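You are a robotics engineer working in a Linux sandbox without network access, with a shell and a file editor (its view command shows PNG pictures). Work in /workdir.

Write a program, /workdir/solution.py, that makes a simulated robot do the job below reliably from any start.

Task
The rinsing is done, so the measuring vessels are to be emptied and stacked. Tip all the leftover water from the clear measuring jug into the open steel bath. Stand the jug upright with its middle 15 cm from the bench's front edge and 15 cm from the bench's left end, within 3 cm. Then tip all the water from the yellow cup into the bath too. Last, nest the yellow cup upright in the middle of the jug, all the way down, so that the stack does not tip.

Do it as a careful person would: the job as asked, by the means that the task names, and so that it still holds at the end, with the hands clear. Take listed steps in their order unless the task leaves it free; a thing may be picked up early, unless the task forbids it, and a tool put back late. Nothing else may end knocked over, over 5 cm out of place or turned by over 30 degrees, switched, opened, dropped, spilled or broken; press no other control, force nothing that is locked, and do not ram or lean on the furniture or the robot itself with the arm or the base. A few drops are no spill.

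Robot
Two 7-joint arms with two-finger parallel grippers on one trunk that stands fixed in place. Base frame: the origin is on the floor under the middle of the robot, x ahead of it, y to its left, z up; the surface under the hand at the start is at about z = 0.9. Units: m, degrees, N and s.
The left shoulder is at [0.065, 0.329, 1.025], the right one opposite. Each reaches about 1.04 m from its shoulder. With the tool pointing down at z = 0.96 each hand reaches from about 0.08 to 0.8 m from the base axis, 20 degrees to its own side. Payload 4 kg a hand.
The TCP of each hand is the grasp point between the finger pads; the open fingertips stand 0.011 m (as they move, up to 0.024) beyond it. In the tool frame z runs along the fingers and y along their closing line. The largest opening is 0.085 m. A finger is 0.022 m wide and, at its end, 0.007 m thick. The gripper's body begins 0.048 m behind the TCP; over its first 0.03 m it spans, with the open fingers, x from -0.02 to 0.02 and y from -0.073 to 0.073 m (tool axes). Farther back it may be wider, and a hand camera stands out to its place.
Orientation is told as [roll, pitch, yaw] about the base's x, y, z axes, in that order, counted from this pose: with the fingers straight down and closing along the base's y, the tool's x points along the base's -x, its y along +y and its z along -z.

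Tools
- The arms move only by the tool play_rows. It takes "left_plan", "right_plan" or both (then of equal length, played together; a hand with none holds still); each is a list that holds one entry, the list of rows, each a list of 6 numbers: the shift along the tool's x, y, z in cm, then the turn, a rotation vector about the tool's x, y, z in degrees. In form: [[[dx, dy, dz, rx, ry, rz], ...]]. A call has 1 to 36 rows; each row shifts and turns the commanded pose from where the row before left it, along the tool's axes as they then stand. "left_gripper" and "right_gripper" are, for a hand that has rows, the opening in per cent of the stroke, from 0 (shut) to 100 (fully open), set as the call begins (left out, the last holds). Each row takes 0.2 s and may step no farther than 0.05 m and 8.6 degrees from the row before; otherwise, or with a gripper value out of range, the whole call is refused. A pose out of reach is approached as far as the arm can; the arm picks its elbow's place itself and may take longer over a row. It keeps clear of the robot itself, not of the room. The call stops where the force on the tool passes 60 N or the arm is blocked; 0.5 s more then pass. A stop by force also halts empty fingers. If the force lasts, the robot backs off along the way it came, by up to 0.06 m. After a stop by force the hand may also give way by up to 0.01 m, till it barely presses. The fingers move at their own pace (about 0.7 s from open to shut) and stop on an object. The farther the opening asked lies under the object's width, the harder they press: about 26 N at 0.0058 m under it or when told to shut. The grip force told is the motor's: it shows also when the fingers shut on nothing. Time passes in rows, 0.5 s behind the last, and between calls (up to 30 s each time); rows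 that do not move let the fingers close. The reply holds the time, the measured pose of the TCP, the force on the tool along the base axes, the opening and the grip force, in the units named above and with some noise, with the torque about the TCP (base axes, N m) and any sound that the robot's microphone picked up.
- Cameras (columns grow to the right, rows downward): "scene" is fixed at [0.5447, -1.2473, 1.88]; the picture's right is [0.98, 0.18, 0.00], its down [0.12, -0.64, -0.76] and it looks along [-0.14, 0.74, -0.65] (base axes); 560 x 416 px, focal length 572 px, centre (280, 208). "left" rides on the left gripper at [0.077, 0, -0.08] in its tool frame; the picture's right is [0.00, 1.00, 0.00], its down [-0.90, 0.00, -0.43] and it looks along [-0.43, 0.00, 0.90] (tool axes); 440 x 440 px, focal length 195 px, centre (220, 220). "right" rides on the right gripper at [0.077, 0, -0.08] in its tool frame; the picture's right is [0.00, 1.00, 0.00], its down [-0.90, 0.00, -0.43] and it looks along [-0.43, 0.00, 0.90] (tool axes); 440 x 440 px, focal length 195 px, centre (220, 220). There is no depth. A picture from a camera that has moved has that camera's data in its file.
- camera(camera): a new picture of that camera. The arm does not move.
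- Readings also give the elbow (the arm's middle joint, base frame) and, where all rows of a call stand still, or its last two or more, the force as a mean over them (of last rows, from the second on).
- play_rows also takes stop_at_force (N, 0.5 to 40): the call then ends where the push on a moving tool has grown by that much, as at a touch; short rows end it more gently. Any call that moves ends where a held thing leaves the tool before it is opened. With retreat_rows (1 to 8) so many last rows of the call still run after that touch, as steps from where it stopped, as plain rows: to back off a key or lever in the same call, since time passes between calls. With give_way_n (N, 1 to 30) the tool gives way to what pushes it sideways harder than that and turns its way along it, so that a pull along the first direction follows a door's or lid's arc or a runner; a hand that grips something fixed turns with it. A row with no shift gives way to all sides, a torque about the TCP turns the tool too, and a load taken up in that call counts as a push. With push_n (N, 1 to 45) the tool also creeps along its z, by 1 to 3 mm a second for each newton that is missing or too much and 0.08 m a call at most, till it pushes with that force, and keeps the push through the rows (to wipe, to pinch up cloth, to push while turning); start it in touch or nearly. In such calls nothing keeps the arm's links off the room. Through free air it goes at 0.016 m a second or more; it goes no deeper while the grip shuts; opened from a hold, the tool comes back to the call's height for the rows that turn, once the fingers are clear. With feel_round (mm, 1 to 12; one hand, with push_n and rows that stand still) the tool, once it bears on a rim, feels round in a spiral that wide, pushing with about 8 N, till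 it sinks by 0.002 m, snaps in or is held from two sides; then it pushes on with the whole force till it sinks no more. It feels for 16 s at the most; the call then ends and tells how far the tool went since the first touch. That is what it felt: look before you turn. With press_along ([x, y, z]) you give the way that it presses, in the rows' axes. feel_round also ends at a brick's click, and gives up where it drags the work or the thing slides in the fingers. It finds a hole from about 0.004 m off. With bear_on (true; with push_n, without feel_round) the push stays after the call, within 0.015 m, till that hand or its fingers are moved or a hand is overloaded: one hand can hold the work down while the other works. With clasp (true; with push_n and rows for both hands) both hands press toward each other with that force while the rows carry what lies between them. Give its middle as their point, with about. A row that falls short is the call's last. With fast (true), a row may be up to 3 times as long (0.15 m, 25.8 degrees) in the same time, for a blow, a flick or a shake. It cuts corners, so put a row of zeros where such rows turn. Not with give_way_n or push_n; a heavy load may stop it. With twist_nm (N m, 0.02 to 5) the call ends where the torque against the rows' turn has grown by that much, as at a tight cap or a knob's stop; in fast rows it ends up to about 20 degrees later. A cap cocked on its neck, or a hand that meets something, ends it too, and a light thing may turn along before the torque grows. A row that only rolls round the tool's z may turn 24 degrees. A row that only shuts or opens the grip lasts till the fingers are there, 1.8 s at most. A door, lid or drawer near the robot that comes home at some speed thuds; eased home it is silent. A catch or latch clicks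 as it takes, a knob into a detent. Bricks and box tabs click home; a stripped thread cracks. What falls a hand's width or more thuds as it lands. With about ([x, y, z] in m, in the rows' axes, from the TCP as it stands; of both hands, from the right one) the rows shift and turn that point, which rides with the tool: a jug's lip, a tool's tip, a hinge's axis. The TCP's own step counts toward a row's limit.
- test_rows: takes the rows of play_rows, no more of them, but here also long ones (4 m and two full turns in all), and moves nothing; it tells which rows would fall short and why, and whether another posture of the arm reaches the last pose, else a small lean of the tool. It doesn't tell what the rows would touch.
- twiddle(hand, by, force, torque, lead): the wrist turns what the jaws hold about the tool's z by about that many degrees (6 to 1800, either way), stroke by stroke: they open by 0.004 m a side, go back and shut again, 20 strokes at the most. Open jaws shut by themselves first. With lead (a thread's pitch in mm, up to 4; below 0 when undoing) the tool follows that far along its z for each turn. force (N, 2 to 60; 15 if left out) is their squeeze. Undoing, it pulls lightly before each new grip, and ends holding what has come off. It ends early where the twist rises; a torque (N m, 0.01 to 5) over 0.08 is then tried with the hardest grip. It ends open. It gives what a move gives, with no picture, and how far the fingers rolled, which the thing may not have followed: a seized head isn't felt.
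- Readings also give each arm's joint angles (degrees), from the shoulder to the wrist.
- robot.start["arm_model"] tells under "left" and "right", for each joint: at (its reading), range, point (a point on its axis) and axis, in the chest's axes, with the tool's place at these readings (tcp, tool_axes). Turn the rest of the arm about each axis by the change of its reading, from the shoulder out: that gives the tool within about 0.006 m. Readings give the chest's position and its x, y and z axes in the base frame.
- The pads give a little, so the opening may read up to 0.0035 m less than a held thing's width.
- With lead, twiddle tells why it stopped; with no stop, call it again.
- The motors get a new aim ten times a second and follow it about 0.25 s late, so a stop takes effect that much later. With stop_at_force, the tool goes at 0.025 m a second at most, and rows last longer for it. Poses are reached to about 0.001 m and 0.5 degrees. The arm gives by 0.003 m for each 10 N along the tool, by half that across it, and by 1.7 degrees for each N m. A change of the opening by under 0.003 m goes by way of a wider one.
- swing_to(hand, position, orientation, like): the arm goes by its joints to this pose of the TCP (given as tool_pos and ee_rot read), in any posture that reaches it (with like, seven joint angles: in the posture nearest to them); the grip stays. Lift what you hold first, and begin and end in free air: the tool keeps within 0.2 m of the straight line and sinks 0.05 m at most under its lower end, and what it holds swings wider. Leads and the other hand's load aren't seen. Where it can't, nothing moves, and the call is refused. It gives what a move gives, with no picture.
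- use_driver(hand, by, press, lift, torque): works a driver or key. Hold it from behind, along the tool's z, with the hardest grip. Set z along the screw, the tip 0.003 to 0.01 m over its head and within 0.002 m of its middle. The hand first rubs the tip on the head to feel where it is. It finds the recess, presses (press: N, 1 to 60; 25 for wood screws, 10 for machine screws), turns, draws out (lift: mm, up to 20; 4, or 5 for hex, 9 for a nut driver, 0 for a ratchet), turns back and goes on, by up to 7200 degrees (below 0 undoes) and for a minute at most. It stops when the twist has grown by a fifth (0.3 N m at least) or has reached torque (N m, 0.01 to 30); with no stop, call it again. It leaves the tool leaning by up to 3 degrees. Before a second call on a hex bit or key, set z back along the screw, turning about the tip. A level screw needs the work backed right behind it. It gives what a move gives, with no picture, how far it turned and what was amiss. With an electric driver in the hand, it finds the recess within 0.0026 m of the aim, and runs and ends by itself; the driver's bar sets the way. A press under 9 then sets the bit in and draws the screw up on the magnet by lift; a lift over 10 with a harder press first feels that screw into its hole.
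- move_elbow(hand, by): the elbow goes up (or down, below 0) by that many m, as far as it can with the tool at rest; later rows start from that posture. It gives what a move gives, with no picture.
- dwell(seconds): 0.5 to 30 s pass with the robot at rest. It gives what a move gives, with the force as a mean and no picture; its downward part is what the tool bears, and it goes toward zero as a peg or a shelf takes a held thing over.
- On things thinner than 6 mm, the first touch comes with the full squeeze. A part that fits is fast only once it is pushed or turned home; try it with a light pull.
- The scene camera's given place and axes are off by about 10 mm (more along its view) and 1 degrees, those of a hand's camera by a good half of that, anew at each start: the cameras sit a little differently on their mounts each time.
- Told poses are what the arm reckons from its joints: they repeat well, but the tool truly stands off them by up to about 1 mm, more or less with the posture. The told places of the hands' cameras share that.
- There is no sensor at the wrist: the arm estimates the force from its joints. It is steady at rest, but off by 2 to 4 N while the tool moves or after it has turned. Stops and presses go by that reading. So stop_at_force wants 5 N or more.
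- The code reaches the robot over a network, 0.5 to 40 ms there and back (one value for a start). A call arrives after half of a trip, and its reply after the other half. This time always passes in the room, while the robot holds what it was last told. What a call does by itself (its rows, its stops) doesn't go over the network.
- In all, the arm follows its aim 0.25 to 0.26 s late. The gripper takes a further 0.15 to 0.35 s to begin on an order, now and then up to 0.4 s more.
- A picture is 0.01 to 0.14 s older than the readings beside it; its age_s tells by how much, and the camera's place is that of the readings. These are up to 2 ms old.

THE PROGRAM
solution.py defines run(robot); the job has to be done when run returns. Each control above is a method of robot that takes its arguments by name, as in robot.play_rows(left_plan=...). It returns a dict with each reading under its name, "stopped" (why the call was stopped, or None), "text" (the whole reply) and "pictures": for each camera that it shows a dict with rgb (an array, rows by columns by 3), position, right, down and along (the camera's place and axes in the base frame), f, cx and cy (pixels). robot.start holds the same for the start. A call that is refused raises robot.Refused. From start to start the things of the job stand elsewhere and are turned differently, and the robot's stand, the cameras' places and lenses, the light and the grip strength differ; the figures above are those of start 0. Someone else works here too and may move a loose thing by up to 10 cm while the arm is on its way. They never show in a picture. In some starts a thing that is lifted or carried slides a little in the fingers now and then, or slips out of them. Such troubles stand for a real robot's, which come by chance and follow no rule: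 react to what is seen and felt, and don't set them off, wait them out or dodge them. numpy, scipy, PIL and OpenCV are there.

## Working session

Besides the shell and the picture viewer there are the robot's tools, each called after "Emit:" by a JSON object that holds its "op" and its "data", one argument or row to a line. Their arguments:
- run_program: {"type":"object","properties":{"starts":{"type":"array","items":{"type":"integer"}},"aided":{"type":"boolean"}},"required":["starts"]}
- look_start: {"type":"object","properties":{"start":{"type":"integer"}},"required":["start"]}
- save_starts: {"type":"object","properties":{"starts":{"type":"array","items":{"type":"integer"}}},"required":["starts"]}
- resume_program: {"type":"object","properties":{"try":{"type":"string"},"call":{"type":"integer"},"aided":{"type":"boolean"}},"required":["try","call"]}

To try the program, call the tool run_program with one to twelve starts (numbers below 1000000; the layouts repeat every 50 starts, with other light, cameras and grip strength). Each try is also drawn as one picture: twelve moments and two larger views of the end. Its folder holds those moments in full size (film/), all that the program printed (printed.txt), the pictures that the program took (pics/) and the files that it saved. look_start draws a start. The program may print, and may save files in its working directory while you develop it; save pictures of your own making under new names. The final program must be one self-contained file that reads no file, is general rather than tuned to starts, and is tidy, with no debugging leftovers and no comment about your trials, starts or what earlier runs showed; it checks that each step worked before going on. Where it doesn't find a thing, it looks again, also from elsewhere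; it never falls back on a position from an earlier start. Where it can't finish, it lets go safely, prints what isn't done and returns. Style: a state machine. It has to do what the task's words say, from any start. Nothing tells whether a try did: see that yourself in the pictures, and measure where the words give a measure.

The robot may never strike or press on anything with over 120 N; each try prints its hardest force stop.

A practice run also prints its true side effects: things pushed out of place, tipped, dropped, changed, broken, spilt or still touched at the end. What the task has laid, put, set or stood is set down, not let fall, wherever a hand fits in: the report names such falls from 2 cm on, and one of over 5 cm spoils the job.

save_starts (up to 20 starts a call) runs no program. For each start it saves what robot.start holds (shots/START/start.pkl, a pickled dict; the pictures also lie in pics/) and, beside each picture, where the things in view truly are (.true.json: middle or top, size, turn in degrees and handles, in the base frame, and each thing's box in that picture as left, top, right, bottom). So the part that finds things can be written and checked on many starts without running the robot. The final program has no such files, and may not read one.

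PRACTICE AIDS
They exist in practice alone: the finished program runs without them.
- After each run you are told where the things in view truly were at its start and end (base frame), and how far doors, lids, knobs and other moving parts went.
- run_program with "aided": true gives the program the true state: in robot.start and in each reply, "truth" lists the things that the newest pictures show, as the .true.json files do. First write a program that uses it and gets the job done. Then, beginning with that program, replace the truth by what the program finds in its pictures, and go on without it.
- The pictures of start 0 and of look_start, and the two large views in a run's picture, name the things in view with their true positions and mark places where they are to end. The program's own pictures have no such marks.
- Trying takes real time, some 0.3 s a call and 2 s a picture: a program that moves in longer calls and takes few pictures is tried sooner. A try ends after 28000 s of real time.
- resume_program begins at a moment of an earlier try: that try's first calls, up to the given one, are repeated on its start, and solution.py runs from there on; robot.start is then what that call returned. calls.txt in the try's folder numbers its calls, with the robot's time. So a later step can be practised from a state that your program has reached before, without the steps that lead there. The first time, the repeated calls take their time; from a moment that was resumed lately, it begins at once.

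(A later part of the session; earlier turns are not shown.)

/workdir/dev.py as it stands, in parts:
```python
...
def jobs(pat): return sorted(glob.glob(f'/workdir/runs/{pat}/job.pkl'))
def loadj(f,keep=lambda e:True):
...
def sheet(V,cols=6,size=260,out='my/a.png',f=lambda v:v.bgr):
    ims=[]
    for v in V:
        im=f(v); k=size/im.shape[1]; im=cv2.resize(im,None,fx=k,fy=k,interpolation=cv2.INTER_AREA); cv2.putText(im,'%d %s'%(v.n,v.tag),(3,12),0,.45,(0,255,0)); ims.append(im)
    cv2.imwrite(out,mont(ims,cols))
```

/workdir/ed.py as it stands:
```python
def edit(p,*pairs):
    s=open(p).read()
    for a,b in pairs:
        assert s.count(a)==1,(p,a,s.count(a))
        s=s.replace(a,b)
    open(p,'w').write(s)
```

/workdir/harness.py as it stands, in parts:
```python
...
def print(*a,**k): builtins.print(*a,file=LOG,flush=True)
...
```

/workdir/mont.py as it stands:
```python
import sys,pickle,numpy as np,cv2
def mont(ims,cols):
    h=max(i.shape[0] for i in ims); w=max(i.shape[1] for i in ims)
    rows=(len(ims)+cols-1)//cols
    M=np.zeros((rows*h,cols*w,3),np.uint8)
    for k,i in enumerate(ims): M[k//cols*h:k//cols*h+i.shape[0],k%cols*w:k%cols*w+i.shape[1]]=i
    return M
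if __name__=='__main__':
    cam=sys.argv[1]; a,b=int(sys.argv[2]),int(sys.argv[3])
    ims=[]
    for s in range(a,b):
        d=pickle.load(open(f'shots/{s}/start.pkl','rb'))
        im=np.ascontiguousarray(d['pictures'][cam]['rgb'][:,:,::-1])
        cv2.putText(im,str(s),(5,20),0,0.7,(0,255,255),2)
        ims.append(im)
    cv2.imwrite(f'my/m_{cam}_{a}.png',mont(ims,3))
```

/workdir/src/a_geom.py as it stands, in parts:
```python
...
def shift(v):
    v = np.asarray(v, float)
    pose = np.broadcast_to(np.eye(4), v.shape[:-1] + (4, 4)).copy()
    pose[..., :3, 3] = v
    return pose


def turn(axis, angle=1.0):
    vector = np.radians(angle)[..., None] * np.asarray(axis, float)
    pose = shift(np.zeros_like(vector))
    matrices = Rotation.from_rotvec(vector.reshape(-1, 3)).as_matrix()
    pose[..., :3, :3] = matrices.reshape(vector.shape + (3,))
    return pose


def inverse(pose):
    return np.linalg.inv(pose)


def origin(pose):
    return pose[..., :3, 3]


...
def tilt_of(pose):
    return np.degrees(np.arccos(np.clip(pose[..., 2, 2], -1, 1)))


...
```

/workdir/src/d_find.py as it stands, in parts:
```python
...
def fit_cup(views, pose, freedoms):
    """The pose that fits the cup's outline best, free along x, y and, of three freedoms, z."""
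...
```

```bash
cd /workdir && cat src/b_view.py src/c_calib.py
```

```text
# ------------------------------------------------------------------ pictures

class Camera:
    """What has been learnt about one camera: how it sits on its mount, and its colours."""

    TINTS = np.linspace(-0.4, 1.1, 151)

    def __init__(self, name):
        self.name = name
        self.mount = np.eye(4)
        self.counts = np.zeros(len(self.TINTS) - 1)

    def grey_and_wood(self, tints):
        """The two commonest tints seen so far: that of the grey room and that of the bench."""
        self.counts += np.histogram(tints, self.TINTS)[0]
        often = ndimage.gaussian_filter1d(self.counts, 2) + 1
        middles = (self.TINTS[1:] + self.TINTS[:-1]) / 2
        gap = middles[None] - middles[:, None]
        pairs = np.outer(often, often) * ((gap > 0.28) & (gap < 0.62))
        return middles[list(np.unravel_index(pairs.argmax(), pairs.shape))]


class View:
    """One picture. Its warmth is 0 on grey things and 1 on bare wood, and falls behind clear plastic."""

    def __init__(self, camera, picture, robot_shape):
        self.camera = camera
        self.told = shift(picture["position"])
        self.told[:3, :3] = np.transpose([picture[key] for key in ("right", "down", "along")])
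        self.focal = picture["f"]
        self.centre = np.array([picture["cx"], picture["cy"]]) - 0.5
        rgb = cv2.GaussianBlur(np.asarray(picture["rgb"], np.float32), (0, 0), 0.7) + 4
        red, green, blue = np.log(rgb).transpose(2, 0, 1)
        self.light = np.log(rgb.mean(2))
        self.open = ~self._hidden_by(robot_shape)
        grey, wood = camera.grey_and_wood((red - blue)[self.open & (self.light > np.log(35))])
        self.warmth = ((red - blue - grey) / (wood - grey)).astype(np.float32)
        lit = self.light > np.log(28)
        self.wood = (np.abs(self.warmth - 1.08) < 0.34) & lit & self.open
        self.yellow = (self.warmth > 2) & (red - green < 0.7 * (green - blue)) & (red > np.log(30))
        self.amber = (rgb[..., 0] - np.exp(wood) * rgb[..., 2]).astype(np.float32)

    def _hidden_by(self, shape):
        rows, columns = np.indices(self.light.shape)
        rays = unit(self.rays(np.stack([columns, rows], -1))).astype(np.float32)
        hidden = np.zeros(self.light.shape, bool)
        for *centre, radius in shape:
            way = centre - self.eye
            distance = np.linalg.norm(way)
            radius += 0.004 + 0.01 * distance
            if distance > radius:
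                hidden |= rays @ way.astype(np.float32) > np.sqrt(distance ** 2 - radius ** 2)
        return hidden

    @property
    def pose(self):
        return self.told @ self.camera.mount

    @property
    def eye(self):
        return origin(self.pose)

    def rays(self, pixels):
        flat = (pixels - self.centre) / self.focal
        return np.concatenate([flat, np.ones_like(flat[..., :1])], -1) @ self.pose[:3, :3].T

    def on_level(self, pixels, z):
        rays = self.rays(pixels)
        return self.eye + rays * (z - self.eye[2]) / rays[..., 2:]

    def project(self, points):
        local = (points - self.eye) @ self.pose[:3, :3]
        pixels = self.centre + self.focal * local[..., :2] / np.maximum(local[..., 2:], 1e-4)
        return np.clip(pixels, -2e4, 2e4)

    @staticmethod
    def read(image, pixels):
        """The image's values at the pixels; 0 outside it."""
        return ndimage.map_coordinates(np.asarray(image, np.float32), [pixels[..., 1], pixels[..., 0]], order=1)

    def shows(self, pixels):
        return self.read(self.open, pixels) > 0.99

    def silhouette(self, points):
        """The pixels inside the convex outline of the points."""
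        mask = np.zeros(self.light.shape, np.uint8)
        if ((points - self.eye) @ self.pose[:3, 2]).min() > 0.005:
            cv2.fillConvexPoly(mask, cv2.convexHull(np.round(self.project(points)).astype(np.int32)), 1)
        return mask > 0


def level_map(frame, low, high, cell, height=0.0):
    """A raster of points, rows along the frame's y and columns along its x."""
    x, y = np.meshgrid(np.arange(low[0], high[0], cell), np.arange(low[1], high[1], cell))
    return transform(frame, np.stack([x, y, np.full_like(x, height)], -1))


def correlate(image, kernel):
    return cv2.filter2D(np.float32(image), -1, np.float32(kernel), borderType=cv2.BORDER_CONSTANT)


def peak(score):
    return np.unravel_index(score.argmax(), score.shape)


def climb(score, start, steps):
    """The nearest maximum of the score, and its height."""
    simplex = np.vstack([np.zeros(len(steps)), np.eye(len(steps))])
    found = minimize(lambda v: -score(start + v * steps), simplex[0], method="Nelder-Mead",
                     options={"initial_simplex": simplex, "xatol": 0.03, "fatol": 1e-3})
    return start + found.x * steps, -found.fun


# --------------------------------------------------------------------- bench

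def find_bench(views):
    """The bench's rough frame: origin in the front left corner, x along the front edge, y to the back."""
    cell = 0.015
    points = level_map(standing(0, 0), (-0.6, -1.5), (1.7, 1.5), cell)
    wood, seen = np.zeros((2,) + points.shape[:2])
    for view in views:
        pixels = view.project(points)
        trust = 1.0 if view.camera.name == "scene" else 0.6
        wood += trust * view.read(view.wood, pixels)
        seen += trust * view.read(view.open, pixels)
    share = (wood / np.maximum(seen, 1e-3)) ** 2
    wood, other = share * np.minimum(seen, 1), (1 - share) * np.minimum(seen, 1)
    half = np.array([WORK_LENGTH, BENCH_DEPTH]) / 2
    offsets = level_map(np.eye(4), (-0.9, -0.9), (0.901, 0.901), cell)
    best, frame = 0.05 / cell ** 2, None
    for yaw in range(-180, 180, 3):
        along, inward = offsets @ heading(yaw), offsets @ heading(yaw + 90)
        top = (np.abs(along) < half[0]) & (np.abs(inward) < half[1])
        beside = ~top & (along > -half[0] - 0.15) & (along < half[0]) & (np.abs(inward) < half[1] + 0.15)
        score = correlate(wood, 1.0 * top - 0.5 * beside) + correlate(other, 0.2 * beside - 0.3 * top)
        robot_in_front = points @ heading(yaw + 90) > 0
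        at = peak(score * robot_in_front)
        if score[at] > best:
            best, frame = score[at], standing(*points[at][:2], yaw) @ shift([*-half, 0])
    return frame


def bench_edge_points(view, bench, side, reach):
    """Where the wood ends along the left end (side 0) or the front edge (side 1), in the bench's frame."""
    inward = np.arange(-reach, reach, 0.001)
    local = np.zeros((40, len(inward), 3))
    local[..., side], local[..., 1 - side] = inward, np.linspace(0.02, 0.68, 40)[:, None]
    pixels = view.project(transform(bench, local))
    warmth, shown = np.clip(view.read(view.warmth, pixels), 0, 1), view.shows(pixels)
    amount = view.read(view.warmth * np.exp(view.light), pixels)
    mean = ndimage.uniform_filter1d(warmth, 15, axis=1)
    rise = ndimage.gaussian_filter1d(amount, 2, axis=1, order=1)
    rise *= (np.roll(mean, 13, 1) < 0.25) & (np.roll(mean, -13, 1) > 0.7)
    rise *= ndimage.minimum_filter1d(shown, 41, axis=1, mode="constant")
    return local[np.arange(len(local)), rise.argmax(1), :2][rise.max(1) > 0]


def refine_bench(views, bench):
    """Fit the frame to the two edges, as seen from over the bench, where its sides do not show."""
    for reach in (0.12, 0.04):
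        edges = []
        for side in (0, 1):
            over = [transform(inverse(bench), view.eye[None])[0, side] for view in views]
            least = min(-0.005, max(over) - 0.05)
            edges.append(np.vstack([bench_edge_points(view, bench, side, reach)
                                    for view, inside in zip(views, over) if inside > least]))
        if min(map(len, edges)) < 8:
            return None

        def misses(v):
            return np.concatenate([(edge - v[:2]) @ heading(v[2] + 90 * side)[:2]
                                   for side, edge in enumerate(edges)])

        fit = [np.median(edges[0][:, 0]), np.median(edges[1][:, 1]), 0.0]
        for scale in (0.01, 0.002):
            fit = least_squares(misses, fit, loss="cauchy", f_scale=scale, x_scale=[0.01, 0.01, 1]).x
        bench = bench @ shift([*fit[:2], 0]) @ turn(Z, fit[2])
    return bench if np.mean(np.abs(misses(fit)) < 0.006) > 0.6 else None


# --------------------------------------------------------------- calibration

GRAIN_CELL = 0.0025
GRAIN_PATCH = 12


def grain_map(view, points):
    """The wood's grain as seen from straight above, and where whole patches of it are in view."""
    pixels = view.project(points)
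    light = view.read(view.light, pixels)
    grain = cv2.GaussianBlur(light, (0, 0), 0.8) - cv2.GaussianBlur(light, (0, 0), 3.5)
    wood = view.read((view.warmth > 0.5) & (view.warmth < 1.6) & view.open, pixels)
    return grain, ndimage.uniform_filter(wood, 2 * GRAIN_PATCH + 9) > 0.985


def match_grain(one, other, search):
    """Raster places (row, column) of the same patches of grain in two maps."""
    (first, first_whole), (second, second_whole) = one, other
    r, wide = GRAIN_PATCH, GRAIN_PATCH + search
    matches = []
    for i, j in product(*(range(wide, size - wide, 14) for size in first.shape)):
        if first_whole[i, j] and second_whole[i, j]:
            likeness = cv2.matchTemplate(second[i - wide:i + wide + 1, j - wide:j + wide + 1],
                                         first[i - r:i + r + 1, j - r:j + r + 1], cv2.TM_CCOEFF_NORMED)
            a, b = peak(likeness)
            if likeness[a, b] > 0.65 and 0 < min(a, b) and max(a, b) < 2 * search:
                fine = [(low - high) / (2 * (low - 2 * top + high) - 1e-9)
                        for low, top, high in (likeness[a - 1:a + 2, b], likeness[a, b - 1:b + 2])]
                matches.append([[i, j], [i + a - search + fine[0], j + b - search + fine[1]]])
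    return np.reshape(matches, (-1, 2, 2))


def calibrate(views, bench):
    """Find how each camera sits on its mount, so that all pictures agree on the wood's grain."""
    cameras = list(dict.fromkeys(view.camera for view in views))
    spread = np.array([[0.01] * 3 + [1.0] * 3 if camera.name == "scene" else [0.005] * 3 + [0.5] * 3
                       for camera in cameras])
    low = np.array([-0.1, -0.1])
    points = level_map(bench, low, (1.0, BENCH_DEPTH + 0.1), GRAIN_CELL)

    def pixels_at(view, places):
        flat = low + GRAIN_CELL * places[:, ::-1]
        return view.project(transform(bench, np.pad(flat, ((0, 0), (0, 1)))))

    def misses(state, pairs):
        for camera, offset in zip(cameras, state.reshape(-1, 6) * spread):
            camera.mount = shift(offset[:3]) @ turn(offset[3:])
        gaps = [(a.on_level(in_a, BENCH_Z) - b.on_level(in_b, BENCH_Z))[:, :2] for a, in_a, b, in_b in pairs]
        return np.concatenate([1000 * np.vstack(gaps).ravel(), 0.7 * state])

    state = np.zeros(spread.size)
    for search, scales in ((16, (6.0, 1.5)), (3, (0.8,))):
        maps = {view: grain_map(view, points) for view in views}
        pairs = []
        for a, b in combinations(views, 2):
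            places = match_grain(maps[a], maps[b], search)
            pairs.append((a, pixels_at(a, places[:, 0]), b, pixels_at(b, places[:, 1])))
        for scale in scales:
            state = least_squares(misses, state, args=(pairs,), loss="cauchy", f_scale=scale, max_nfev=25).x
        agreeing = np.sum(np.abs(misses(state, pairs)[:-state.size]) < 1.5)
    return agreeing > 200
```

```bash
cd /workdir && cat src/d_find.py; cat harness.py brief.py ed.py dev.py
```

```text
# ------------------------------------------------------------ finding things

def border(pixels, count=80):
    """Evenly spaced points on the convex outline of the pixels, and their outward normals."""
    hull = pixels[cv2.convexHull(np.float32(pixels), returnPoints=False)[:, 0]]
    hull = np.vstack([hull, hull[:1]])
    run = np.concatenate([[0], np.linalg.norm(np.diff(hull, axis=0), axis=1).cumsum()])
    stations = np.linspace(0, run[-1], count, endpoint=False)
    points = np.stack([np.interp(stations, run, coordinate) for coordinate in hull.T], -1)
    tangents = unit(np.roll(points, -1, 0) - np.roll(points, 1, 0))
    return points, tangents[:, ::-1] * [1, -1]


def edge_support(view, image, points, softness, width=1.5):
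    """How clearly the image rises (up to 1) or falls outward across the outline, and where that is in view."""
    pixels, normals = border(view.project(points))
    inner, outer = pixels - width * normals, pixels + width * normals
    framed = ((np.minimum(inner, outer) > 0) & (np.maximum(inner, outer) < 2 * view.centre)).all(1)
    rise = np.tanh((view.read(image, outer) - view.read(image, inner)) / softness)
    return rise * framed, view.shows(outer) & framed


def shown_support(*arguments):
    """The support of an outline and the share of it in view, each up to 1."""
    rise, shown = edge_support(*arguments)
    return np.array([np.mean(rise * shown), np.mean(shown)])


def rectangle(half, height):
    return np.array([[x * half[0], y * half[1], height] for x, y in product((-1, 1), repeat=2)])


def find_bath(views, bench):
    """The bath's pose, from its grey top frame and the darker basin; None if it is not seen."""
    cell, height = 0.005, BATH_TOP - BENCH_Z
    points = level_map(bench, (-0.1, -0.1), (WORK_LENGTH, BENCH_DEPTH + 0.1), cell, height)
    warmth, light, seen = np.zeros((3,) + points.shape[:2])
    for view in views:
        pixels = view.project(points)
        shown = view.shows(pixels)
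        warmth += shown * np.clip(view.read(view.warmth, pixels), 0, 1)
        light += shown * np.clip(view.read(view.light, pixels) - np.median(view.light[view.open]), -1, 0.6)
        seen += shown
    warmth, light = (warmth + 0.05) / (seen + 0.1), light / (seen + 0.1)
    offsets = level_map(np.eye(4), (-0.18, -0.18), (0.181, 0.181), cell)
    guesses = []
    for yaw in range(0, 180, 5):
        local = np.abs(transform(turn(Z, -yaw), offsets)[..., :2])
        outer, inner = (local - BATH_OUTER).max(-1), (local - BATH_OPENING).max(-1)
        top, around, frame, basin = (zone / zone.sum() for zone in (
            outer < 0, (outer > 0) & (outer < 0.015), (inner > 0) & (inner < 0.02), (inner < 0) & (inner > -0.02)))
        score = correlate(warmth, around - 2 * top) + correlate(light, frame - basin)
        guesses.append((score.max(), *points[peak(score)][:2], yaw + yaw_of(bench)))

    def support(place, width):
        outer, inner = (transform(standing(*place), rectangle(half, height)) for half in (BATH_OUTER, BATH_OPENING))
        return sum(shown_support(view, view.warmth, outer, 0.25, width)
                   + shown_support(view, view.light, inner, 0.25, width) for view in views)

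    def fit(place, width):
        return climb(lambda v: support(v, width)[0], np.array(place), width * np.array([0.002, 0.002, 1]))

    rough = max((fit(guess[1:], 3.5) for guess in sorted(guesses)[-3:]), key=lambda found: found[1])[0]
    place = fit(rough, 1.5)[0]
    found, shown = support(place, 2.0)
    return standing(*place) if shown > 1 and found > 0.55 * shown else None


def jug_outline():
    """Points on the jug's foot and on its rim with the spout."""
    return np.vstack([JUG.outline(), [[-0.072, 0, JUG.height]],
                      [[-0.0685, side * 0.011, JUG.height] for side in (-1, 1)]])


def ring_response(view, points, radius, cell, softness):
    """For each point, how clearly the warmth rises outward across a level ring round it."""
    pixels = view.project(points)
    warmth = cv2.GaussianBlur(np.clip(view.read(view.warmth, pixels), 0, 1.3), (0, 0), 0.8)
    slope = np.stack(np.gradient(warmth)[::-1], -1)
    slope /= np.linalg.norm(slope, axis=-1, keepdims=True) + softness
    slope *= ndimage.minimum_filter(view.shows(pixels), 5)[..., None]
    span = cell * np.ceil(radius / cell + 2)
    offsets = level_map(np.eye(4), (-span, -span), (span + cell / 2, span + cell / 2), cell)
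    band = np.clip(1 - np.abs(np.linalg.norm(offsets, axis=-1) - radius) / cell, 0, 1)
    return sum(correlate(slope[..., k], band * unit(offsets)[..., k]) for k in (0, 1)) / band.sum()


def handle_support(view, place):
    """How clearly the handle shows as a pale bar, for a stack of jug poses."""
    arm = [[x, 0, 0.131] for x in np.linspace(0.068, 0.092, 8)]
    grip = [[0.093, 0, z] for z in np.linspace(0.05, 0.12, 8)]
    points = transform(place, np.array(arm + grip))
    runs = np.array([X] * len(arm) + [Z] * len(grip)) @ np.swapaxes(place[..., :3, :3], -1, -2)
    aside = 0.018 * unit(np.cross(runs, points - view.eye))
    pixels = [view.project(points + side * aside) for side in (-1, 0, 1)]
    left, middle, right = (np.clip(view.read(view.warmth, p), 0, 1.3) for p in pixels)
    shown = view.shows(pixels[0]) & view.shows(pixels[2])
    return np.mean(np.tanh(np.maximum(np.minimum(left, right) - middle, -0.01) / 0.08) * shown, -1)


def find_jug(views, bench, near=None, least=0.38):
    """The jug's pose, from the paler wood behind it; None if it is not seen."""
    cell, water = 0.003, 0.008
    points = level_map(bench, (-0.06, -0.06), (WORK_LENGTH, BENCH_DEPTH), cell)
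    score = sum(ring_response(view, points + water * Z, JUG.radius(water), cell, 0.03)
                + ring_response(view, points + JUG.height * Z, JUG.rim, cell, 0.012) for view in views)
    score *= (transform(inverse(bench), points)[..., :2] > 0.02).all(-1)
    if near is not None:
        score *= apart(shift(points), near) < 0.14
    plain, whole, base = JUG.outline(), jug_outline(), ring(JUG.radius(water), water, 48)

    def support(place, outline):
        pose = standing(*place)
        return sum(shown_support(view, view.warmth, transform(pose, outline), 0.06)
                   + shown_support(view, view.warmth, transform(pose, base), 0.12) for view in views)

    tops = score * (score == ndimage.maximum_filter(score, 7))
    guesses = points.reshape(-1, 3)[np.argsort(tops.ravel())[-5:], :2]
    spot = max((climb(lambda v: support(v, plain)[0], guess, np.full(2, 0.002)) for guess in guesses),
               key=lambda found: found[1])[0]
    yaws = np.arange(-180.0, 180.0, 2.0)
    handle = sum(handle_support(view, standing(*spot, yaws)) for view in views)
    if near is not None:
        handle += len(views) * np.cos(np.radians(yaws - yaw_of(near)))
    yaw = yaws[ndimage.gaussian_filter1d(handle, 2, mode="wrap").argmax()]
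    spot = climb(lambda v: support([*v, yaw], whole)[0], spot, np.full(2, 0.001))[0]
    found, shown = support([*spot, yaw], whole)
    DEBUG.update(q=found / max(shown, 1e-6), shown=shown, handle=handle, yaws=yaws)
    return standing(*spot, yaw) if shown > 1 and found > least * shown else None


def cup_support(views, pose, width):
    points = transform(pose, CUP.outline())
    return -sum(edge_support(view, view.amber, points, 40.0, width)[0].mean() for view in views)


def cup_agreement(views, pose):
    """The share by which the yellow in the pictures and the cup's outline cover each other."""
    both = either = 0
    for view in views:
        outline = view.silhouette(transform(pose, CUP.outline()))
        if outline.any():
            blobs = ndimage.label(view.yellow)[0]
            own = np.isin(blobs, blobs[outline & view.yellow])
            water = view.silhouette(transform(pose, ring(CUP.rim - 0.002, CUP.height, 24)))
            counted = view.open & (own | ~water)
            both += np.sum(counted & own & outline) / outline.sum()
            either += np.sum(counted & (own | outline)) / outline.sum()
    return both / max(either, 0.1)


def fit_cup(views, pose, freedoms):
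    """The pose that fits the cup's outline best, free along x, y and, of three freedoms, z."""
    def moved(v):
        return shift(np.pad(v, (0, 3 - freedoms))) @ pose

    offset = np.zeros(freedoms)
    for width, step in ((8.0, 0.005), (3.0, 0.002), (1.0, 0.001)):
        offset = climb(lambda v: cup_support(views, moved(v), width), offset, np.full(freedoms, step))[0]
    return moved(offset)


def find_cup(views, bench):
    """The pose of the cup standing on the bench; None if it is not seen so."""
    guesses = []
    for view in views:
        blobs = cv2.connectedComponentsWithStats(np.uint8(view.yellow))[2][1:]
        blobs = blobs[blobs[:, cv2.CC_STAT_AREA] > 80]
        middles = blobs[:, :2] + (blobs[:, 2:4] - 1) / 2
        for spot in np.vstack([view.on_level(middles, BENCH_Z + height) for height in (0.06, 0.095)]):
            along, inward, _ = transform(inverse(bench), spot[None])[0]
            if -0.03 < along < WORK_LENGTH and -0.03 < inward < BENCH_DEPTH:
                guesses.append(standing(*spot[:2]))
    guesses.sort(key=lambda pose: -cup_support(views, pose, 8.0))
    fits = [fit_cup(views, pose, 2) for pose in guesses[:4]]
    agreement = [cup_agreement(views, pose) for pose in fits]
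    DEBUG.update(q=max(agreement, default=0))
    return fits[np.argmax(agreement)] if max(agreement, default=0) > 0.7 else None


def water_shows(views, vessel, place):
    floor = transform(place, np.vstack([ring(share * vessel.foot, 0.01, 24) for share in (0.3, 0.55, 0.75)]))
    warmth = [view.read(view.warmth, view.project(floor))[view.shows(view.project(floor))] for view in views]
    return np.sum(np.concatenate(warmth) < vessel.wet_warmth) > sum(map(len, warmth)) / 2


class Clutter:
    """The other things on the bench: whatever no camera has seen bare wood through."""

    CELL = 0.01
    TALLEST = 0.13

    def __init__(self, bench):
        self.bench = bench
        self.floor = level_map(bench, (0, 0), (WORK_LENGTH, BENCH_DEPTH), self.CELL)
        self.levels = np.arange(0, self.TALLEST + 0.08, self.CELL)
        self.seen_through = np.zeros((len(self.levels),) + self.floor.shape[:2])
        self.seen_through[self.levels > self.TALLEST] = np.inf
        self.seen_through[0, :2] = self.seen_through[0, :, :2] = np.inf
        self.distance = None

    def carve(self, views, room):
        """Take in more pictures; the bath and the vessels do not count as clutter."""
        points = self.floor + self.levels[:, None, None, None] * Z
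        for view in views:
            bare = ndimage.binary_closing(ndimage.binary_opening(view.wood, iterations=2), iterations=2)
            self.seen_through += view.read(bare, view.project(points)) > 0.9
        known = room.beside_bath(self.floor) < 0.02
        for vessel, place in room.places.items():
            known |= apart(shift(self.floor), place) < vessel.rim + 0.012
        self.seen_through[0, known] = np.inf
        solid = np.logical_and.accumulate(self.seen_through < 2)
        solid &= ndimage.binary_opening(solid[0], np.ones((3, 3)))
        self.distance = self.CELL * (ndimage.distance_transform_edt(~solid) - ndimage.distance_transform_edt(solid))

    def gap(self, shape):
        cells = transform(inverse(self.bench), shape[..., :3])[..., ::-1] / self.CELL
        distance = ndimage.map_coordinates(self.distance, np.moveaxis(cells, -1, 0), order=1, mode="nearest")
        return (distance - shape[..., 3]).min(-1)


DEBUG = {}


import pickle,time,traceback
np.set_printoptions(precision=4,suppress=True,linewidth=170)
import builtins
LOG=open('dev.txt','w')
def print(*a,**k): builtins.print(*a,file=LOG,flush=True)
class Spy:
    def __init__(s,r):
        s.r=r; s.start=r.start; s.Refused=r.Refused; s.log=[]; s.T={}; s.n=0; s.job=None; s.see(r.start)
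    def see(s,r):
        t=r.get('truth') or []
        for t in (t['things'] if isinstance(t,dict) else t):
            o=s.T.get(t['name']); s.T[t['name']]=t
            if t['name'] in ('measuring jug','plastic cup','ultrasonic bath') and (o is None or np.linalg.norm(np.subtract(o['centre'],t['centre']))>0.0025 or abs(o['tilt']-t['tilt'])>1):
                print('      TRUE',t['name'],t['centre'],t['yaw'],'tilt',t['tilt'],{k:v for k,v in t.items() if k not in('name','centre','size','yaw','tilt','foot_top_z','handles','box')} or '')
    def __getattr__(s,name):
        def call(**kw):
            s.n+=1; r=getattr(s.r,name)(**kw); b=s.job.body
            if name=='camera':
                c=kw['camera']; h=s.job.hold
                s.log.append(dict(n=s.n,tag=s.tag,name=c,pic=r['pictures'][c],shape=b.shape(),truth=r.get('truth'),tools={k:b.pose(k) for k in HANDS},widths={k:b.width(k) for k in HANDS},hold=h and (h.hand,h.vessel.name,h.grasp)))
                print('   %d cam %s'%(s.n,c))
            elif name!='test_rows':
                h=kw.get('hand') or ('left' if 'left_plan' in kw else 'right' if 'right_plan' in kw else s.job.hold.hand if s.job.hold else 'left')
                ex={k:r[k] for k in r if not k.startswith(('left_','right_','chest','stopped in')) and 'joints allow' not in k and k not in('text','truth','pictures','stopped','time_s')}
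                print('   %d %s %s t%.0f'%(s.n,name[:5],h[0],r['time_s']),r[h+'_tool_pos'],'F',r[h+'_force'],'w',r[h+'_width'],(r['stopped'] or '').replace("; the commanded pose now lies on the row's line, as far along as the tool got",'').replace('the force on the tool changed by as much as was asked','TOUCH'),ex or '')
            s.see(r); return r
        return call
def run(robot):
    spy=Spy(robot); job=spy.job=Job(spy)
    def wrapped(name,f):
        def g():
            spy.tag=name; print('==',name); t=time.process_time(); out=f()
            if name=='choose' and out is not State.END:
                h=job.hold; print('   hold',h.hand,h.vessel.name,'a%.0f s%.0f'%(bearing(origin(h.grasp)),180-tilt_of(h.grasp)),'at',origin(job.room.places[h.vessel])[:2],'goal',origin(job.room.goal)[:2],'%.1fs'%(time.process_time()-t))
            return out
        return g
    for st in State:
        if hasattr(job,st.name.lower()): setattr(job,st.name.lower(),wrapped(st.name.lower(),getattr(job,st.name.lower())))
    try: job.run()
    except Exception: print(traceback.format_exc())
    finally: pickle.dump(dict(log=spy.log,mounts={n:c.mount for n,c in job.body.cameras.items()},bench=job.room.bench),open('job.pkl','wb'))
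from dev import *
import re
for f in sorted(glob.glob(f'/workdir/runs/{sys.argv[1]}/dev.txt'),key=lambda f:(f[:18],int(f.split('start')[1].split('/')[0]))):
    L=open(f).read().split('\n'); out=[f.split('start')[1].split('/')[0]]; last=''
    for i,l in enumerate(L):
        if l.startswith('   hold'): p=l.split(); out.append('|%s%s%s'%(p[1][0],p[2][0].upper(),p[4][1:])); last=p[2]
        elif l.startswith('Done'): out.append('OK')
        elif re.match(r'[A-Za-z]',l): out.append('[!'+l[:130].replace('is not seen where it was','moved')+']')
        elif 'TOUCH' in l:
            prev=[x for x in L[:i] if 'TRUE' in x and last in x]; out.append('t'+(prev[-1].split('tilt')[1].strip() if prev else ''))
        elif '{' in l: out.append('[?'+l[l.index('{'):][:130].strip()+']')
    T={}
    for e in pickle.load(open(f.replace('dev.txt','job.pkl'),'rb'))['log']: T.update({t['name']:t for t in things(e['truth'] or [])})
    if T:
        g=true_bench(T)@shift([.15,.15,0]); out.append('axis%.0f mid%.0f cup%.0f z%.3f'%(1000*apart(true_jug(T),g),1000*apart(true_of(T,'measuring jug'),g),1000*apart(true_jug(T),true_of(T,'plastic cup')),T['plastic cup']['centre'][2]))
    print(*out)
def edit(p,*pairs):
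    s=open(p).read()
    for a,b in pairs:
        assert s.count(a)==1,(p,a,s.count(a))
        s=s.replace(a,b)
    open(p,'w').write(s)
import glob,json,pickle,sys,time
exec(''.join(open(f).read() for f in sorted(glob.glob('/workdir/src/[a-y]_*.py'))))
from mont import mont
np.set_printoptions(precision=4,suppress=True,linewidth=170)
def arms_of(d):
    ch=shift(d['chest position']); ch[:3,:3]=np.transpose(d['chest axes'])
    return {h:Arm(d['arm_model'][h],ch) for h in HANDS}
def shape_of(A,d):
    out=[]
    for h in HANDS:
        q=np.radians(d[h+'_joint angles']); out+=[A[h].links(q),carry_balls(A[h].forward(q)[0],hand_shape(d[h+'_width']))]
    return np.vstack(out)
def start_of(s): return pickle.load(open(f'/workdir/shots/{s}/start.pkl','rb'))
def truth_of(s): return json.load(open(f'/workdir/shots/{s}/pics/000_scene.true.json'))['things']
def logs(pat='00[78]'):
    fs=glob.glob(f'/workdir/runs/{pat}_start*/log.pkl'); return sorted(fs,key=lambda f:int(f.split('start')[1].split('/')[0]))
def things(t): return t['things'] if isinstance(t,dict) else t
def load(f):
    L=pickle.load(open(f,'rb')); cams={n:Camera(n) for n in ('scene','left','right')}; V=[]; T={}
    for e in L:
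        v=View(cams[e['name']],e['pic'],e['shape']); v.tag=e['tag']; v.bgr=np.ascontiguousarray(e['pic']['rgb'][:,:,::-1]); v.e=e; V.append(v)
        for t in things(e['truth'] or []): T.setdefault(t['name'],t)
    return int(f.split('start')[1].split('/')[0]),V,cams,T
def true_bench(T):
    t=T['fitting bench top']; return standing(*t['top'][:2],t['yaw'])@shift([-1.2,-.35,0])
def true_jug(T):
    t=T['measuring jug']; return standing(*t['centre'][:2],t['yaw'])@shift([-.015,0,0])
def true_of(T,n):
    t=T[n]; return standing(*t['centre'][:2],t['yaw'])
def true_bench(T):
    if 'fitting bench top' in T:
        t=T['fitting bench top']; return standing(*t['top'][:2],t['yaw'])@shift([-1.2,-.35,0])
    t=T['tester lid']; return standing(*t['pivot'][:2],T['measuring jug']['yaw'])@shift([-.65,-.335,0])
def loadc(f):
    s,V,cams,T=load(f); m,B=pickle.load(open('/workdir/my/mounts.pkl','rb'))[f]
    for n in cams: cams[n].mount=m[n]
    return s,V,B,T
def gridimg(a,lo,cell,vmin,vmax,k=1,cmap=True):
    g=np.clip((a-vmin)/(vmax-vmin)*255,0,255).astype(np.uint8); im=cv2.applyColorMap(g,cv2.COLORMAP_TURBO) if cmap else cv2.cvtColor(g,cv2.COLOR_GRAY2BGR)
    ov=im.copy()
    for ax in (0,1):
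        for n in range(-30,31):
            x=int(round((n*.01-lo[ax])/cell)); c=(0,0,255) if n%5==0 else (255,255,255)
            cv2.line(ov,*(((x,0),(x,9999)) if ax==0 else ((0,x),(9999,x))),c,1)
    return cv2.addWeighted(im,.8,ov,.2,0)
def jobs(pat): return sorted(glob.glob(f'/workdir/runs/{pat}/job.pkl'))
def loadj(f,keep=lambda e:True):
    d=pickle.load(open(f,'rb')); cams={n:Camera(n) for n in ('scene','left','right')}; V=[]; T={}
    for e in d['log']:
        for t in things(e['truth'] or []): T[t['name']]=t
        if not keep(e) and e['tag']!='survey': continue
        v=View(cams[e['name']],e['pic'],e['shape']); v.tag=e['tag']; v.n=e['n']; v.bgr=np.ascontiguousarray(e['pic']['rgb'][:,:,::-1]); v.e=e; v.T=dict(T)
        if keep(e): V.append(v)
    for n in cams: cams[n].mount=d['mounts'][n]
    return V,d['bench']
def sheet(V,cols=6,size=260,out='my/a.png',f=lambda v:v.bgr):
    ims=[]
    for v in V:
        im=f(v); k=size/im.shape[1]; im=cv2.resize(im,None,fx=k,fy=k,interpolation=cv2.INTER_AREA); cv2.putText(im,'%d %s'%(v.n,v.tag),(3,12),0,.45,(0,255,0)); ims.append(im)
    cv2.imwrite(out,mont(ims,cols))
```

```bash
cd /workdir && ls runs | tail -30; grep -n -A28 '== nest' runs/011_start14/dev.txt | cut -c1-170; for s in 12 13 15; do grep -A22 '== nest' runs/011_start$s/dev.txt | grep -v cam| cut -c1-150; done; cat t_slide.py; cat x1.py
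```

```text
008_start28
008_start31
008_start32
008_start6
008_start7
009_start0
009_start5
010_start1
010_start10
010_start11
010_start2
010_start3
010_start4
010_start6
010_start7
010_start8
010_start9
011_start12
011_start13
011_start14
011_start15
011_start16
011_start17
011_start18
011_start19
011_start20
011_start21
011_start22
011_start24
012_start14
116:== nest
117-   86 play_ l t224 [0.4779, 0.1274, 1.1686] F [-0.2, -2.2, -0.3] w 0.0728  
118-      TRUE plastic cup [0.478, 0.128, 1.113] 110.0 tilt 0 
119-   87 cam scene
120-   88 cam right
121-   89 play_ l t231 [0.4767, 0.128, 1.0375] F [1.2, 1.2, -0.1] w 0.0728  
122-      TRUE plastic cup [0.476, 0.129, 0.982] 109.0 tilt 0 
123-   90 play_ l t235 [0.4771, 0.1281, 1.0194] F [0.2, -1.2, 0.3] w 0.0728 stopped in row 16 (left hand): TOUCH 
124-      TRUE plastic cup [0.477, 0.129, 0.964] 109.0 tilt 0 
125-   91 play_ l t236 [0.4766, 0.1282, 1.0203] F [0.8, -1.1, -0.6] w 0.0728  
126-   92 play_ l t238 [0.4767, 0.1283, 1.0212] F [0.7, -1.2, -0.6] w 0.08  
127-      TRUE plastic cup [0.476, 0.129, 0.954] 108.0 tilt 0 
128-   93 play_ l t240 [0.4764, 0.1285, 1.1799] F [0.9, 0.5, -0.4] w 0.0808  
129-      TRUE measuring jug [0.464, 0.136, 0.972] -14.0 tilt 0 
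130-      TRUE plastic cup [0.453, 0.138, 0.954] 105.0 tilt 0 
131-   94 cam left
132-   95 swing l t245 [0.4023, 0.4914, 1.2813] F [-0.7, -1.6, 1.1] w 0.0808  
133-== check_stack
134-   96 cam scene
135-   97 cam left
136-   98 cam right
137-CHECK_STACK: the cup does not stand in the middle of the jug
138-== recover
139-   99 play_ l t247 [0.4024, 0.4912, 1.2812] F [-0.5, -1.5, 1.3] w 0.0848  
140-   100 play_ l t248 [0.4024, 0.4912, 1.2812] F [-0.7, -1.6, 1.2] w 0.0848  
141-   101 swing l t248 [0.4024, 0.4912, 1.2812] F [-0.6, -1.7, 0.9] w 0.0848  
142-== inspect
143-   102 cam scene
144-   103 cam left
== nest
   86 play_ l t220 [0.446, 0.1671, 1.1684] F [-1.8, -0.6, -0.9] w 0.0735  
      TRUE plastic cup [0.446, 0.167, 1.114] 68.0 tilt 0 
   89 play_ l t226 [0.4462, 0.1671, 1.0369] F [1.5, 2.0, 2.5] w 0.0735  
      TRUE plastic cup [0.446, 0.167, 0.983] 67.0 tilt 0 
   90 play_ l t230 [0.4464, 0.1668, 1.0197] F [0.0, 0.1, -0.9] w 0.0735 stopped in row 16 (left hand): TOUCH 
      TRUE plastic cup [0.446, 0.167, 0.965] 68.0 tilt 1 
   91 play_ l t230 [0.4462, 0.1677, 1.0211] F [0.5, 0.7, -1.7] w 0.0735  
   92 play_ l t232 [0.4463, 0.1677, 1.021] F [-0.3, 0.3, -1.6] w 0.0813  
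      TRUE plastic cup [0.446, 0.168, 0.954] 68.0 tilt 0 
   93 play_ l t234 [0.4457, 0.1674, 1.1802] F [-1.8, -1.3, -0.3] w 0.0813  
   95 swing l t239 [0.3973, 0.4947, 1.2803] F [2.0, -0.9, -1.6] w 0.0813  
== check_stack
== inspect
== nest
   86 play_ l t221 [0.4492, 0.094, 1.1675] F [1.2, 0.1, 0.4] w 0.0729  
      TRUE plastic cup [0.448, 0.095, 1.114] -160.0 tilt 0 
   89 play_ l t227 [0.4475, 0.0925, 1.0371] F [-1.7, 0.7, -1.3] w 0.0729  
      TRUE plastic cup [0.447, 0.093, 0.983] -160.0 tilt 0 
   90 play_ l t230 [0.4481, 0.092, 1.0197] F [-0.6, 1.3, -1.2] w 0.0729 stopped in row 15 (left hand): TOUCH 
      TRUE plastic cup [0.447, 0.092, 0.966] -160.0 tilt 0 
   91 play_ l t231 [0.4476, 0.0925, 1.0208] F [-0.6, 0.4, -2.1] w 0.0729  
   92 play_ l t232 [0.4477, 0.0926, 1.0213] F [-0.3, 0.5, -0.6] w 0.0812  
      TRUE plastic cup [0.447, 0.093, 0.954] -161.0 tilt 0 
   93 play_ l t235 [0.4467, 0.0925, 1.1796] F [1.1, -0.9, 0.2] w 0.0815  
   95 swing l t240 [0.3982, 0.4902, 1.2824] F [1.0, -3.4, 1.3] w 0.0815  
== check_stack
== inspect
== nest
   86 play_ l t223 [0.4801, 0.0597, 1.1677] F [2.1, -2.0, 1.3] w 0.0727  
      TRUE plastic cup [0.48, 0.06, 1.113] -169.0 tilt 0 
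   89 play_ l t229 [0.4781, 0.0609, 1.0375] F [0.4, 0.1, 0.0] w 0.0727  
      TRUE plastic cup [0.478, 0.061, 0.983] -169.0 tilt 0 
   90 play_ l t233 [0.4784, 0.0603, 1.0199] F [-1.4, 0.6, -0.9] w 0.0727 stopped in row 16 (left hand): TOUCH 
      TRUE plastic cup [0.478, 0.061, 0.966] -169.0 tilt 0 
   91 play_ l t233 [0.4779, 0.0603, 1.021] F [-1.8, 1.6, -1.0] w 0.0727  
   92 play_ l t235 [0.4779, 0.0604, 1.0206] F [-1.6, 1.4, -0.8] w 0.0808  
      TRUE plastic cup [0.478, 0.061, 0.954] -168.0 tilt 0 
   93 play_ l t237 [0.4788, 0.0608, 1.1806] F [-0.2, -0.4, -1.4] w 0.0813  
      TRUE measuring jug [0.484, 0.05, 0.972] -58.0 tilt 0 
      TRUE plastic cup [0.475, 0.063, 0.954] -168.0 tilt 0 
   95 swing l t242 [0.4033, 0.4875, 1.2823] F [1.6, -1.0, 0.5] w 0.0815  
== check_stack
== inspect
from dev import *
for f in jobs(sys.argv[1]):
    d=pickle.load(open(f,'rb')); out=[f.split('/')[-2]]; prev=None
    for e in d['log']:
        if e['hold'] and e['name']==e['hold'][0]:
            h,n,g=e['hold']; w=e['widths'][h]
            if w<(0.015 if n=='jug' else 0.076):
                T={t['name']:t for t in things(e['truth'])}; t=T.get('measuring jug' if n=='jug' else 'plastic cup')
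                if t:
                    p=e['tools'][h]@inverse(g); o=transform(inverse(p),np.array([t['centre']]))[0]-([.015,0,.0725] if n=='jug' else [0,0,.05])
                    if e['tag']=='take': out.append('|'+n); o0=o
                    else: out.append('%d,%d,%d/%d'%(*np.round((o-o0)*1000),round(t['tilt']-tilt_of(p))))
    print(*out)
def run(robot):
    p=None
    def tr(r):
        t=r.get('truth') or []; T={t['name']:t for t in (t['things'] if isinstance(t,dict) else t)}
        print(r['left_tool_pos'],r['left_force'],r['left_width'],*[(T[n]['centre'],T[n]['yaw'],T[n]['tilt']) for n in('measuring jug','plastic cup') if n in T])
    robot.camera(camera='scene'); robot.camera(camera='left'); robot.camera(camera='right')
    for k in range(9):
        tr(robot.play_rows(left_plan=[[[0,0,-.2 if k else 0,0,0,0]]*2]))
        if k in(3,6): robot.camera(camera='right'); robot.camera(camera='left')
```

```bash
cd /workdir && python t_slide.py '0[01][09]*'; python brief.py '011*'; grep -B1 -A14 'hold .* cup a.* s0' runs/011_start12/dev.txt | cut -c1-150 | tail -22
```

```text
009_start0 |jug -2,-1,-3/-2 -2,-1,-3/-3 -3,-2,-3/4 |cup 0,0,0/0 -1,0,0/-1 2,0,2/1 |jug 1,0,0/1 |cup 0,-1,0/1
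009_start5 |jug 0,0,0/0 1,0,1/0 0,-1,0/1 |cup 0,1,-1/0 0,1,1/0 0,1,0/0 |cup 0,0,0/1
010_start1 |jug 1,0,-1/-1 1,0,-1/0 0,0,-1/1 |cup 2,1,1/1 2,1,1/0 4,1,2/2 |cup 0,1,0/0
010_start10 |jug -1,0,1/0 0,0,2/-1 0,0,1/0 |cup 1,1,1/0 1,3,2/0 1,0,1/0 |cup 0,-1,0/0
010_start11 |jug -1,-1,1/0 0,-1,3/0 0,-1,0/1 |cup 0,0,0/0 0,0,2/0 -1,-1,0/1 |cup 0,0,0/0
010_start2 |jug 0,1,-2/-1 -3,1,-3/0 0,2,0/0 |cup 0,0,-2/1 1,-3,-1/1 0,0,0/0 |cup -1,1,0/1
010_start3 |jug -1,-1,-1/0 -1,-1,0/0 0,0,1/1 |cup 0,-1,-1/0 0,-1,-1/0 1,-1,-1/0 |cup 0,1,0/0
010_start4 |jug -1,1,1/0 1,2,2/-1 0,0,0/1 |cup 0,1,0/-1 0,1,0/0 1,1,0/1 |cup 0,0,1/0
010_start6 |jug 0,1,1/0 1,-1,0/0 6,7,-4/7 |jug 0,0,0/1 |cup 1,2,4/0 2,1,2/0 1,-1,4/2 |cup 1,0,0/0
010_start7 |jug 0,-1,0/0 0,0,0/0 0,0,0/1 |cup 1,0,0/0 1,2,1/0 -1,0,0/1 |cup 0,0,0/0
010_start8 |jug 0,2,-1/-1 -1,2,-2/-1 -1,1,-4/2 |cup 0,-1,-1/0 -1,-1,-1/0 3,-1,1/1
010_start9 |jug -6,-2,-3/-4 -11,-2,1/-11 -9,-2,1/12 |jug 0,0,1/1 |cup 0,1,0/0 0,1,1/-1 0,1,-1/1 |cup 2,0,0/0
12 |lJ40 t1 |lC52 t0 |lC0 t0 OK axis5 mid12 cup1 z0.954
13 |lJ40 t1 |lC52 t1 |lC0 t0 OK axis2 mid15 cup0 z0.954
14 |lJ40 t1 |lC52 t0 |lC0 t0 [!CHECK_STACK: the cup does not stand in the middle of the jug] [!CHOOSE: no hand can get at the jug and take it where it has to go] [!Not done: standing the jug in its place, nesting the cup in the jug.] axis34 mid19 cup4 z0.954
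15 |lJ40 t1 |lC65 t0 |lC0 t0 OK axis8 mid8 cup1 z0.954
16 |lJ40 t2 |rC65 t0 |lC0 t0 OK axis3 mid15 cup8 z0.954
17 |lJ40 t7 |rJ40 t2 |rC52 |lC0 t0 OK axis5 mid15 cup4 z0.954
18 |lJ40 t3 |lC52 t0 [!TAKE: the left hand did not arrive (stopped in row 11 (left hand): the force on the tool changed by as much as was asked; the comm] |lC52 t3 |lC0 t0 OK axis5 mid20 cup1 z0.954
19 |lJ40 t2 |lC52 t3 |lC0 t1 OK axis6 mid15 cup3 z0.954
20 |lJ40 t1 |lC40 t0 |lC0 t0 OK axis6 mid11 cup2 z0.954
21 |lJ40 t1 |lC52 t8 |lC0 [!TAKE: the cup moved] |lC0 t1 OK axis3 mid12 cup1 z0.954
22 |lJ40 t0 |rC52 t0 |lC0 t0 OK axis8 mid10 cup5 z0.954
24 |lJ40 t5 |lC65 t1 |lC0 t0 OK axis7 mid22 cup2 z0.954
== choose
   hold left cup a0 s0 at [0.5667 0.2792] goal [0.4473 0.1618] 0.3s
== take
   77 swing l t207 [0.5662, 0.2788, 1.1802] F [-1.3, -0.2, -1.5] w 0.0853  
   78 play_ l t208 [0.5661, 0.279, 1.1803] F [-1.1, -0.4, -1.0] w 0.0853  
   79 play_ l t210 [0.5678, 0.28, 1.0255] F [-0.1, -0.8, -1.0] w 0.0853  
   80 cam left
   81 play_ l t212 [0.5664, 0.2787, 1.0038] F [0.0, 0.5, 1.1] w 0.0853  
   82 cam left
   83 play_ l t214 [0.5663, 0.2785, 1.0043] F [0.1, 1.0, 1.1] w 0.0735  
   84 play_ l t216 [0.5673, 0.2793, 1.0341] F [1.8, 0.8, -0.8] w 0.0735  
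      TRUE plastic cup [0.567, 0.279, 0.98] 91.0 tilt 1 
== nest
   86 play_ l t220 [0.446, 0.1671, 1.1684] F [-1.8, -0.6, -0.9] w 0.0735  
      TRUE plastic cup [0.446, 0.167, 1.114] 68.0 tilt 0 
   87 cam scene
```

```bash
cd /workdir && cat > t_in.py <<'E'
from dev import *
VV=[]
for f in jobs('0[01][09]*')[:4]:
    V,B=loadj(f,lambda e:e['tag'] in('take','nest') and e['hold'] and e['hold'][1]=='cup' and tilt_of(e['hold'][2])>179 and e['widths'][e['hold'][0]]<.076)
    print(f,[(v.n,v.tag,v.camera.name) for v in V]); VV+=V
sheet(VV[:12],4,330)
E
python t_in.py
```

```text
/workdir/runs/009_start0/job.pkl [(134, 'take', 'right'), (137, 'nest', 'right')]
/workdir/runs/009_start5/job.pkl [(93, 'take', 'left'), (96, 'nest', 'left')]
/workdir/runs/010_start1/job.pkl [(93, 'take', 'left'), (96, 'nest', 'left')]
/workdir/runs/010_start10/job.pkl [(93, 'take', 'left'), (96, 'nest', 'left')]
```

View /workdir/my/a.png

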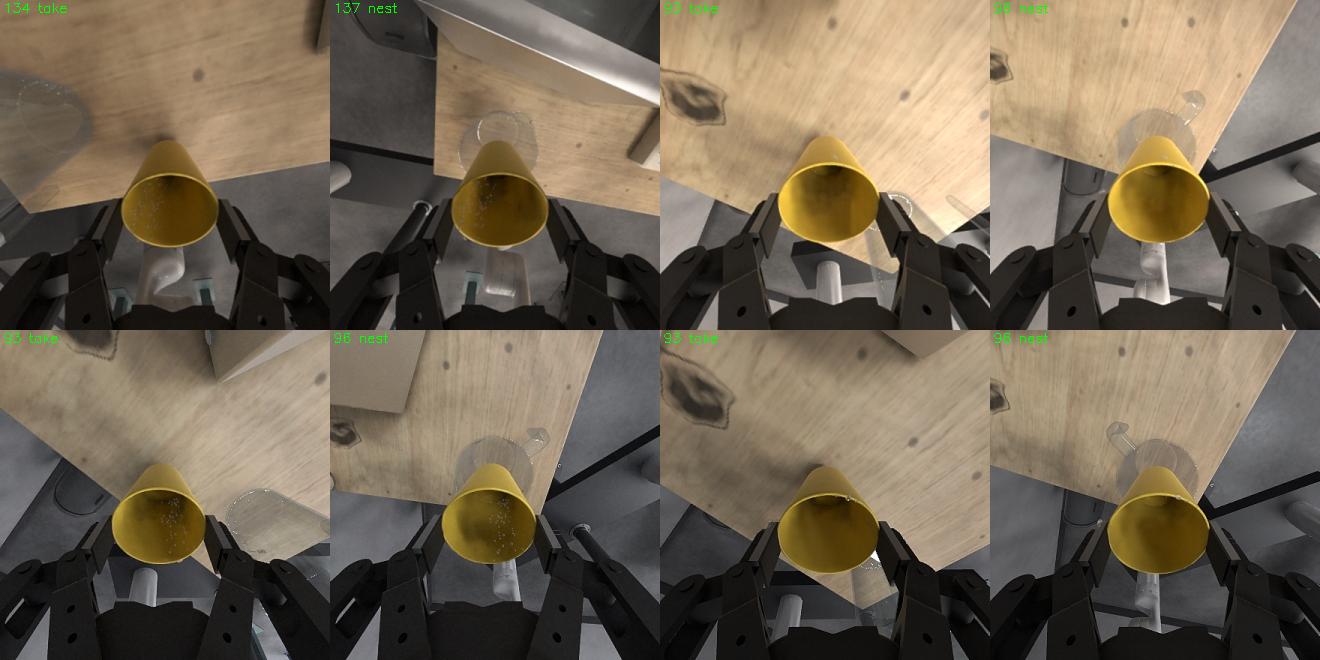

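```bash
cd /workdir && python - <<'E'
from ed import edit
edit('src/d_find.py',
('''    """The pose that fits the cup's outline best, free along x, y and, of three freedoms, z."""
    def moved(v):
        return shift(np.pad(v, (0, 3 - freedoms))) @ pose
''','''    """The pose that fits the cup's outline best. The freedoms are, in turn: x, y, z and two of leaning."""
    def moved(v):
        v = np.pad(v, (0, 6 - freedoms))
        lean = shift(CUP.height * Z) @ turn(np.degrees(v[3:] / CUP.height)) @ shift(-CUP.height * Z)
        return shift(v[:3]) @ pose @ lean
'''))
E
cat > t_in.py <<'E'
from dev import *
rng=np.random.default_rng(0)
for f in jobs(sys.argv[1]):
    V,B=loadj(f,lambda e:e['tag'] in('take','nest','set_down') and e['hold'] and e['name']==e['hold'][0] and e['hold'][1]=='cup' and e['widths'][e['hold'][0]]<.076)
    out=[f.split('/')[-2]]
    for v in V:
        h,n,g=v.e['hold']; p=v.e['tools'][h]@inverse(g)
        p0=p@shift(.09*Z)@shift(rng.normal(0,.004,3))@turn(Y,rng.choice([-8,8]))@shift(-.09*Z)
        q=fit_cup([v],p0,5); d=inverse(p)@q
        out.append('%s%.0f:%.0f,%.0f,%.0f/%.0f'%(v.tag[0],180-tilt_of(g),*(1000*origin(d)),tilt_of(d)))
    print(*out)
E
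python t_in.py '0[01][09]*'
```

```text
009_start0 t52:8,-2,1/5 s52:-6,0,4/5 t0:2,0,-1/1 n0:1,0,-0/1
009_start5 t65:4,7,-4/6 s65:-1,6,-4/4 t0:1,-1,-0/1 n0:2,-1,-0/2
010_start1 t52:-0,-1,2/1 s52:-2,2,3/3 t0:2,1,0/1 n0:1,1,0/1
010_start10 t65:-3,3,2/2 s65:-3,1,2/1 t0:1,1,1/0 n0:2,1,1/1
010_start11 t65:5,3,-2/3 s65:5,3,-3/3 t0:3,2,1/1 n0:2,2,1/1
010_start2 t65:2,0,-4/2 s65:2,-2,-3/1 t0:-0,-0,-1/1 n0:-0,-1,-1/0
010_start3 t65:18,34,15/31 s65:1,-1,-2/0 t0:1,0,-1/0 n0:2,0,1/0
010_start4 t40:-7,-0,2/5 s40:3,-3,2/2 t0:1,1,1/1 n0:1,1,1/1
010_start6 t65:7,0,-1/4 s65:8,-1,1/4 t0:2,-1,2/1 n0:3,-0,2/0
010_start7 t65:2,-1,1/0 s65:2,-1,1/1 t0:2,0,1/1 n0:2,-0,1/1
010_start8 t65:-9,0,-2/1 s65:-6,-1,1/1
010_start9 t52:9,0,1/5 s52:-2,3,2/4 t0:-1,0,-2/1 n0:-0,-1,-0/1
```

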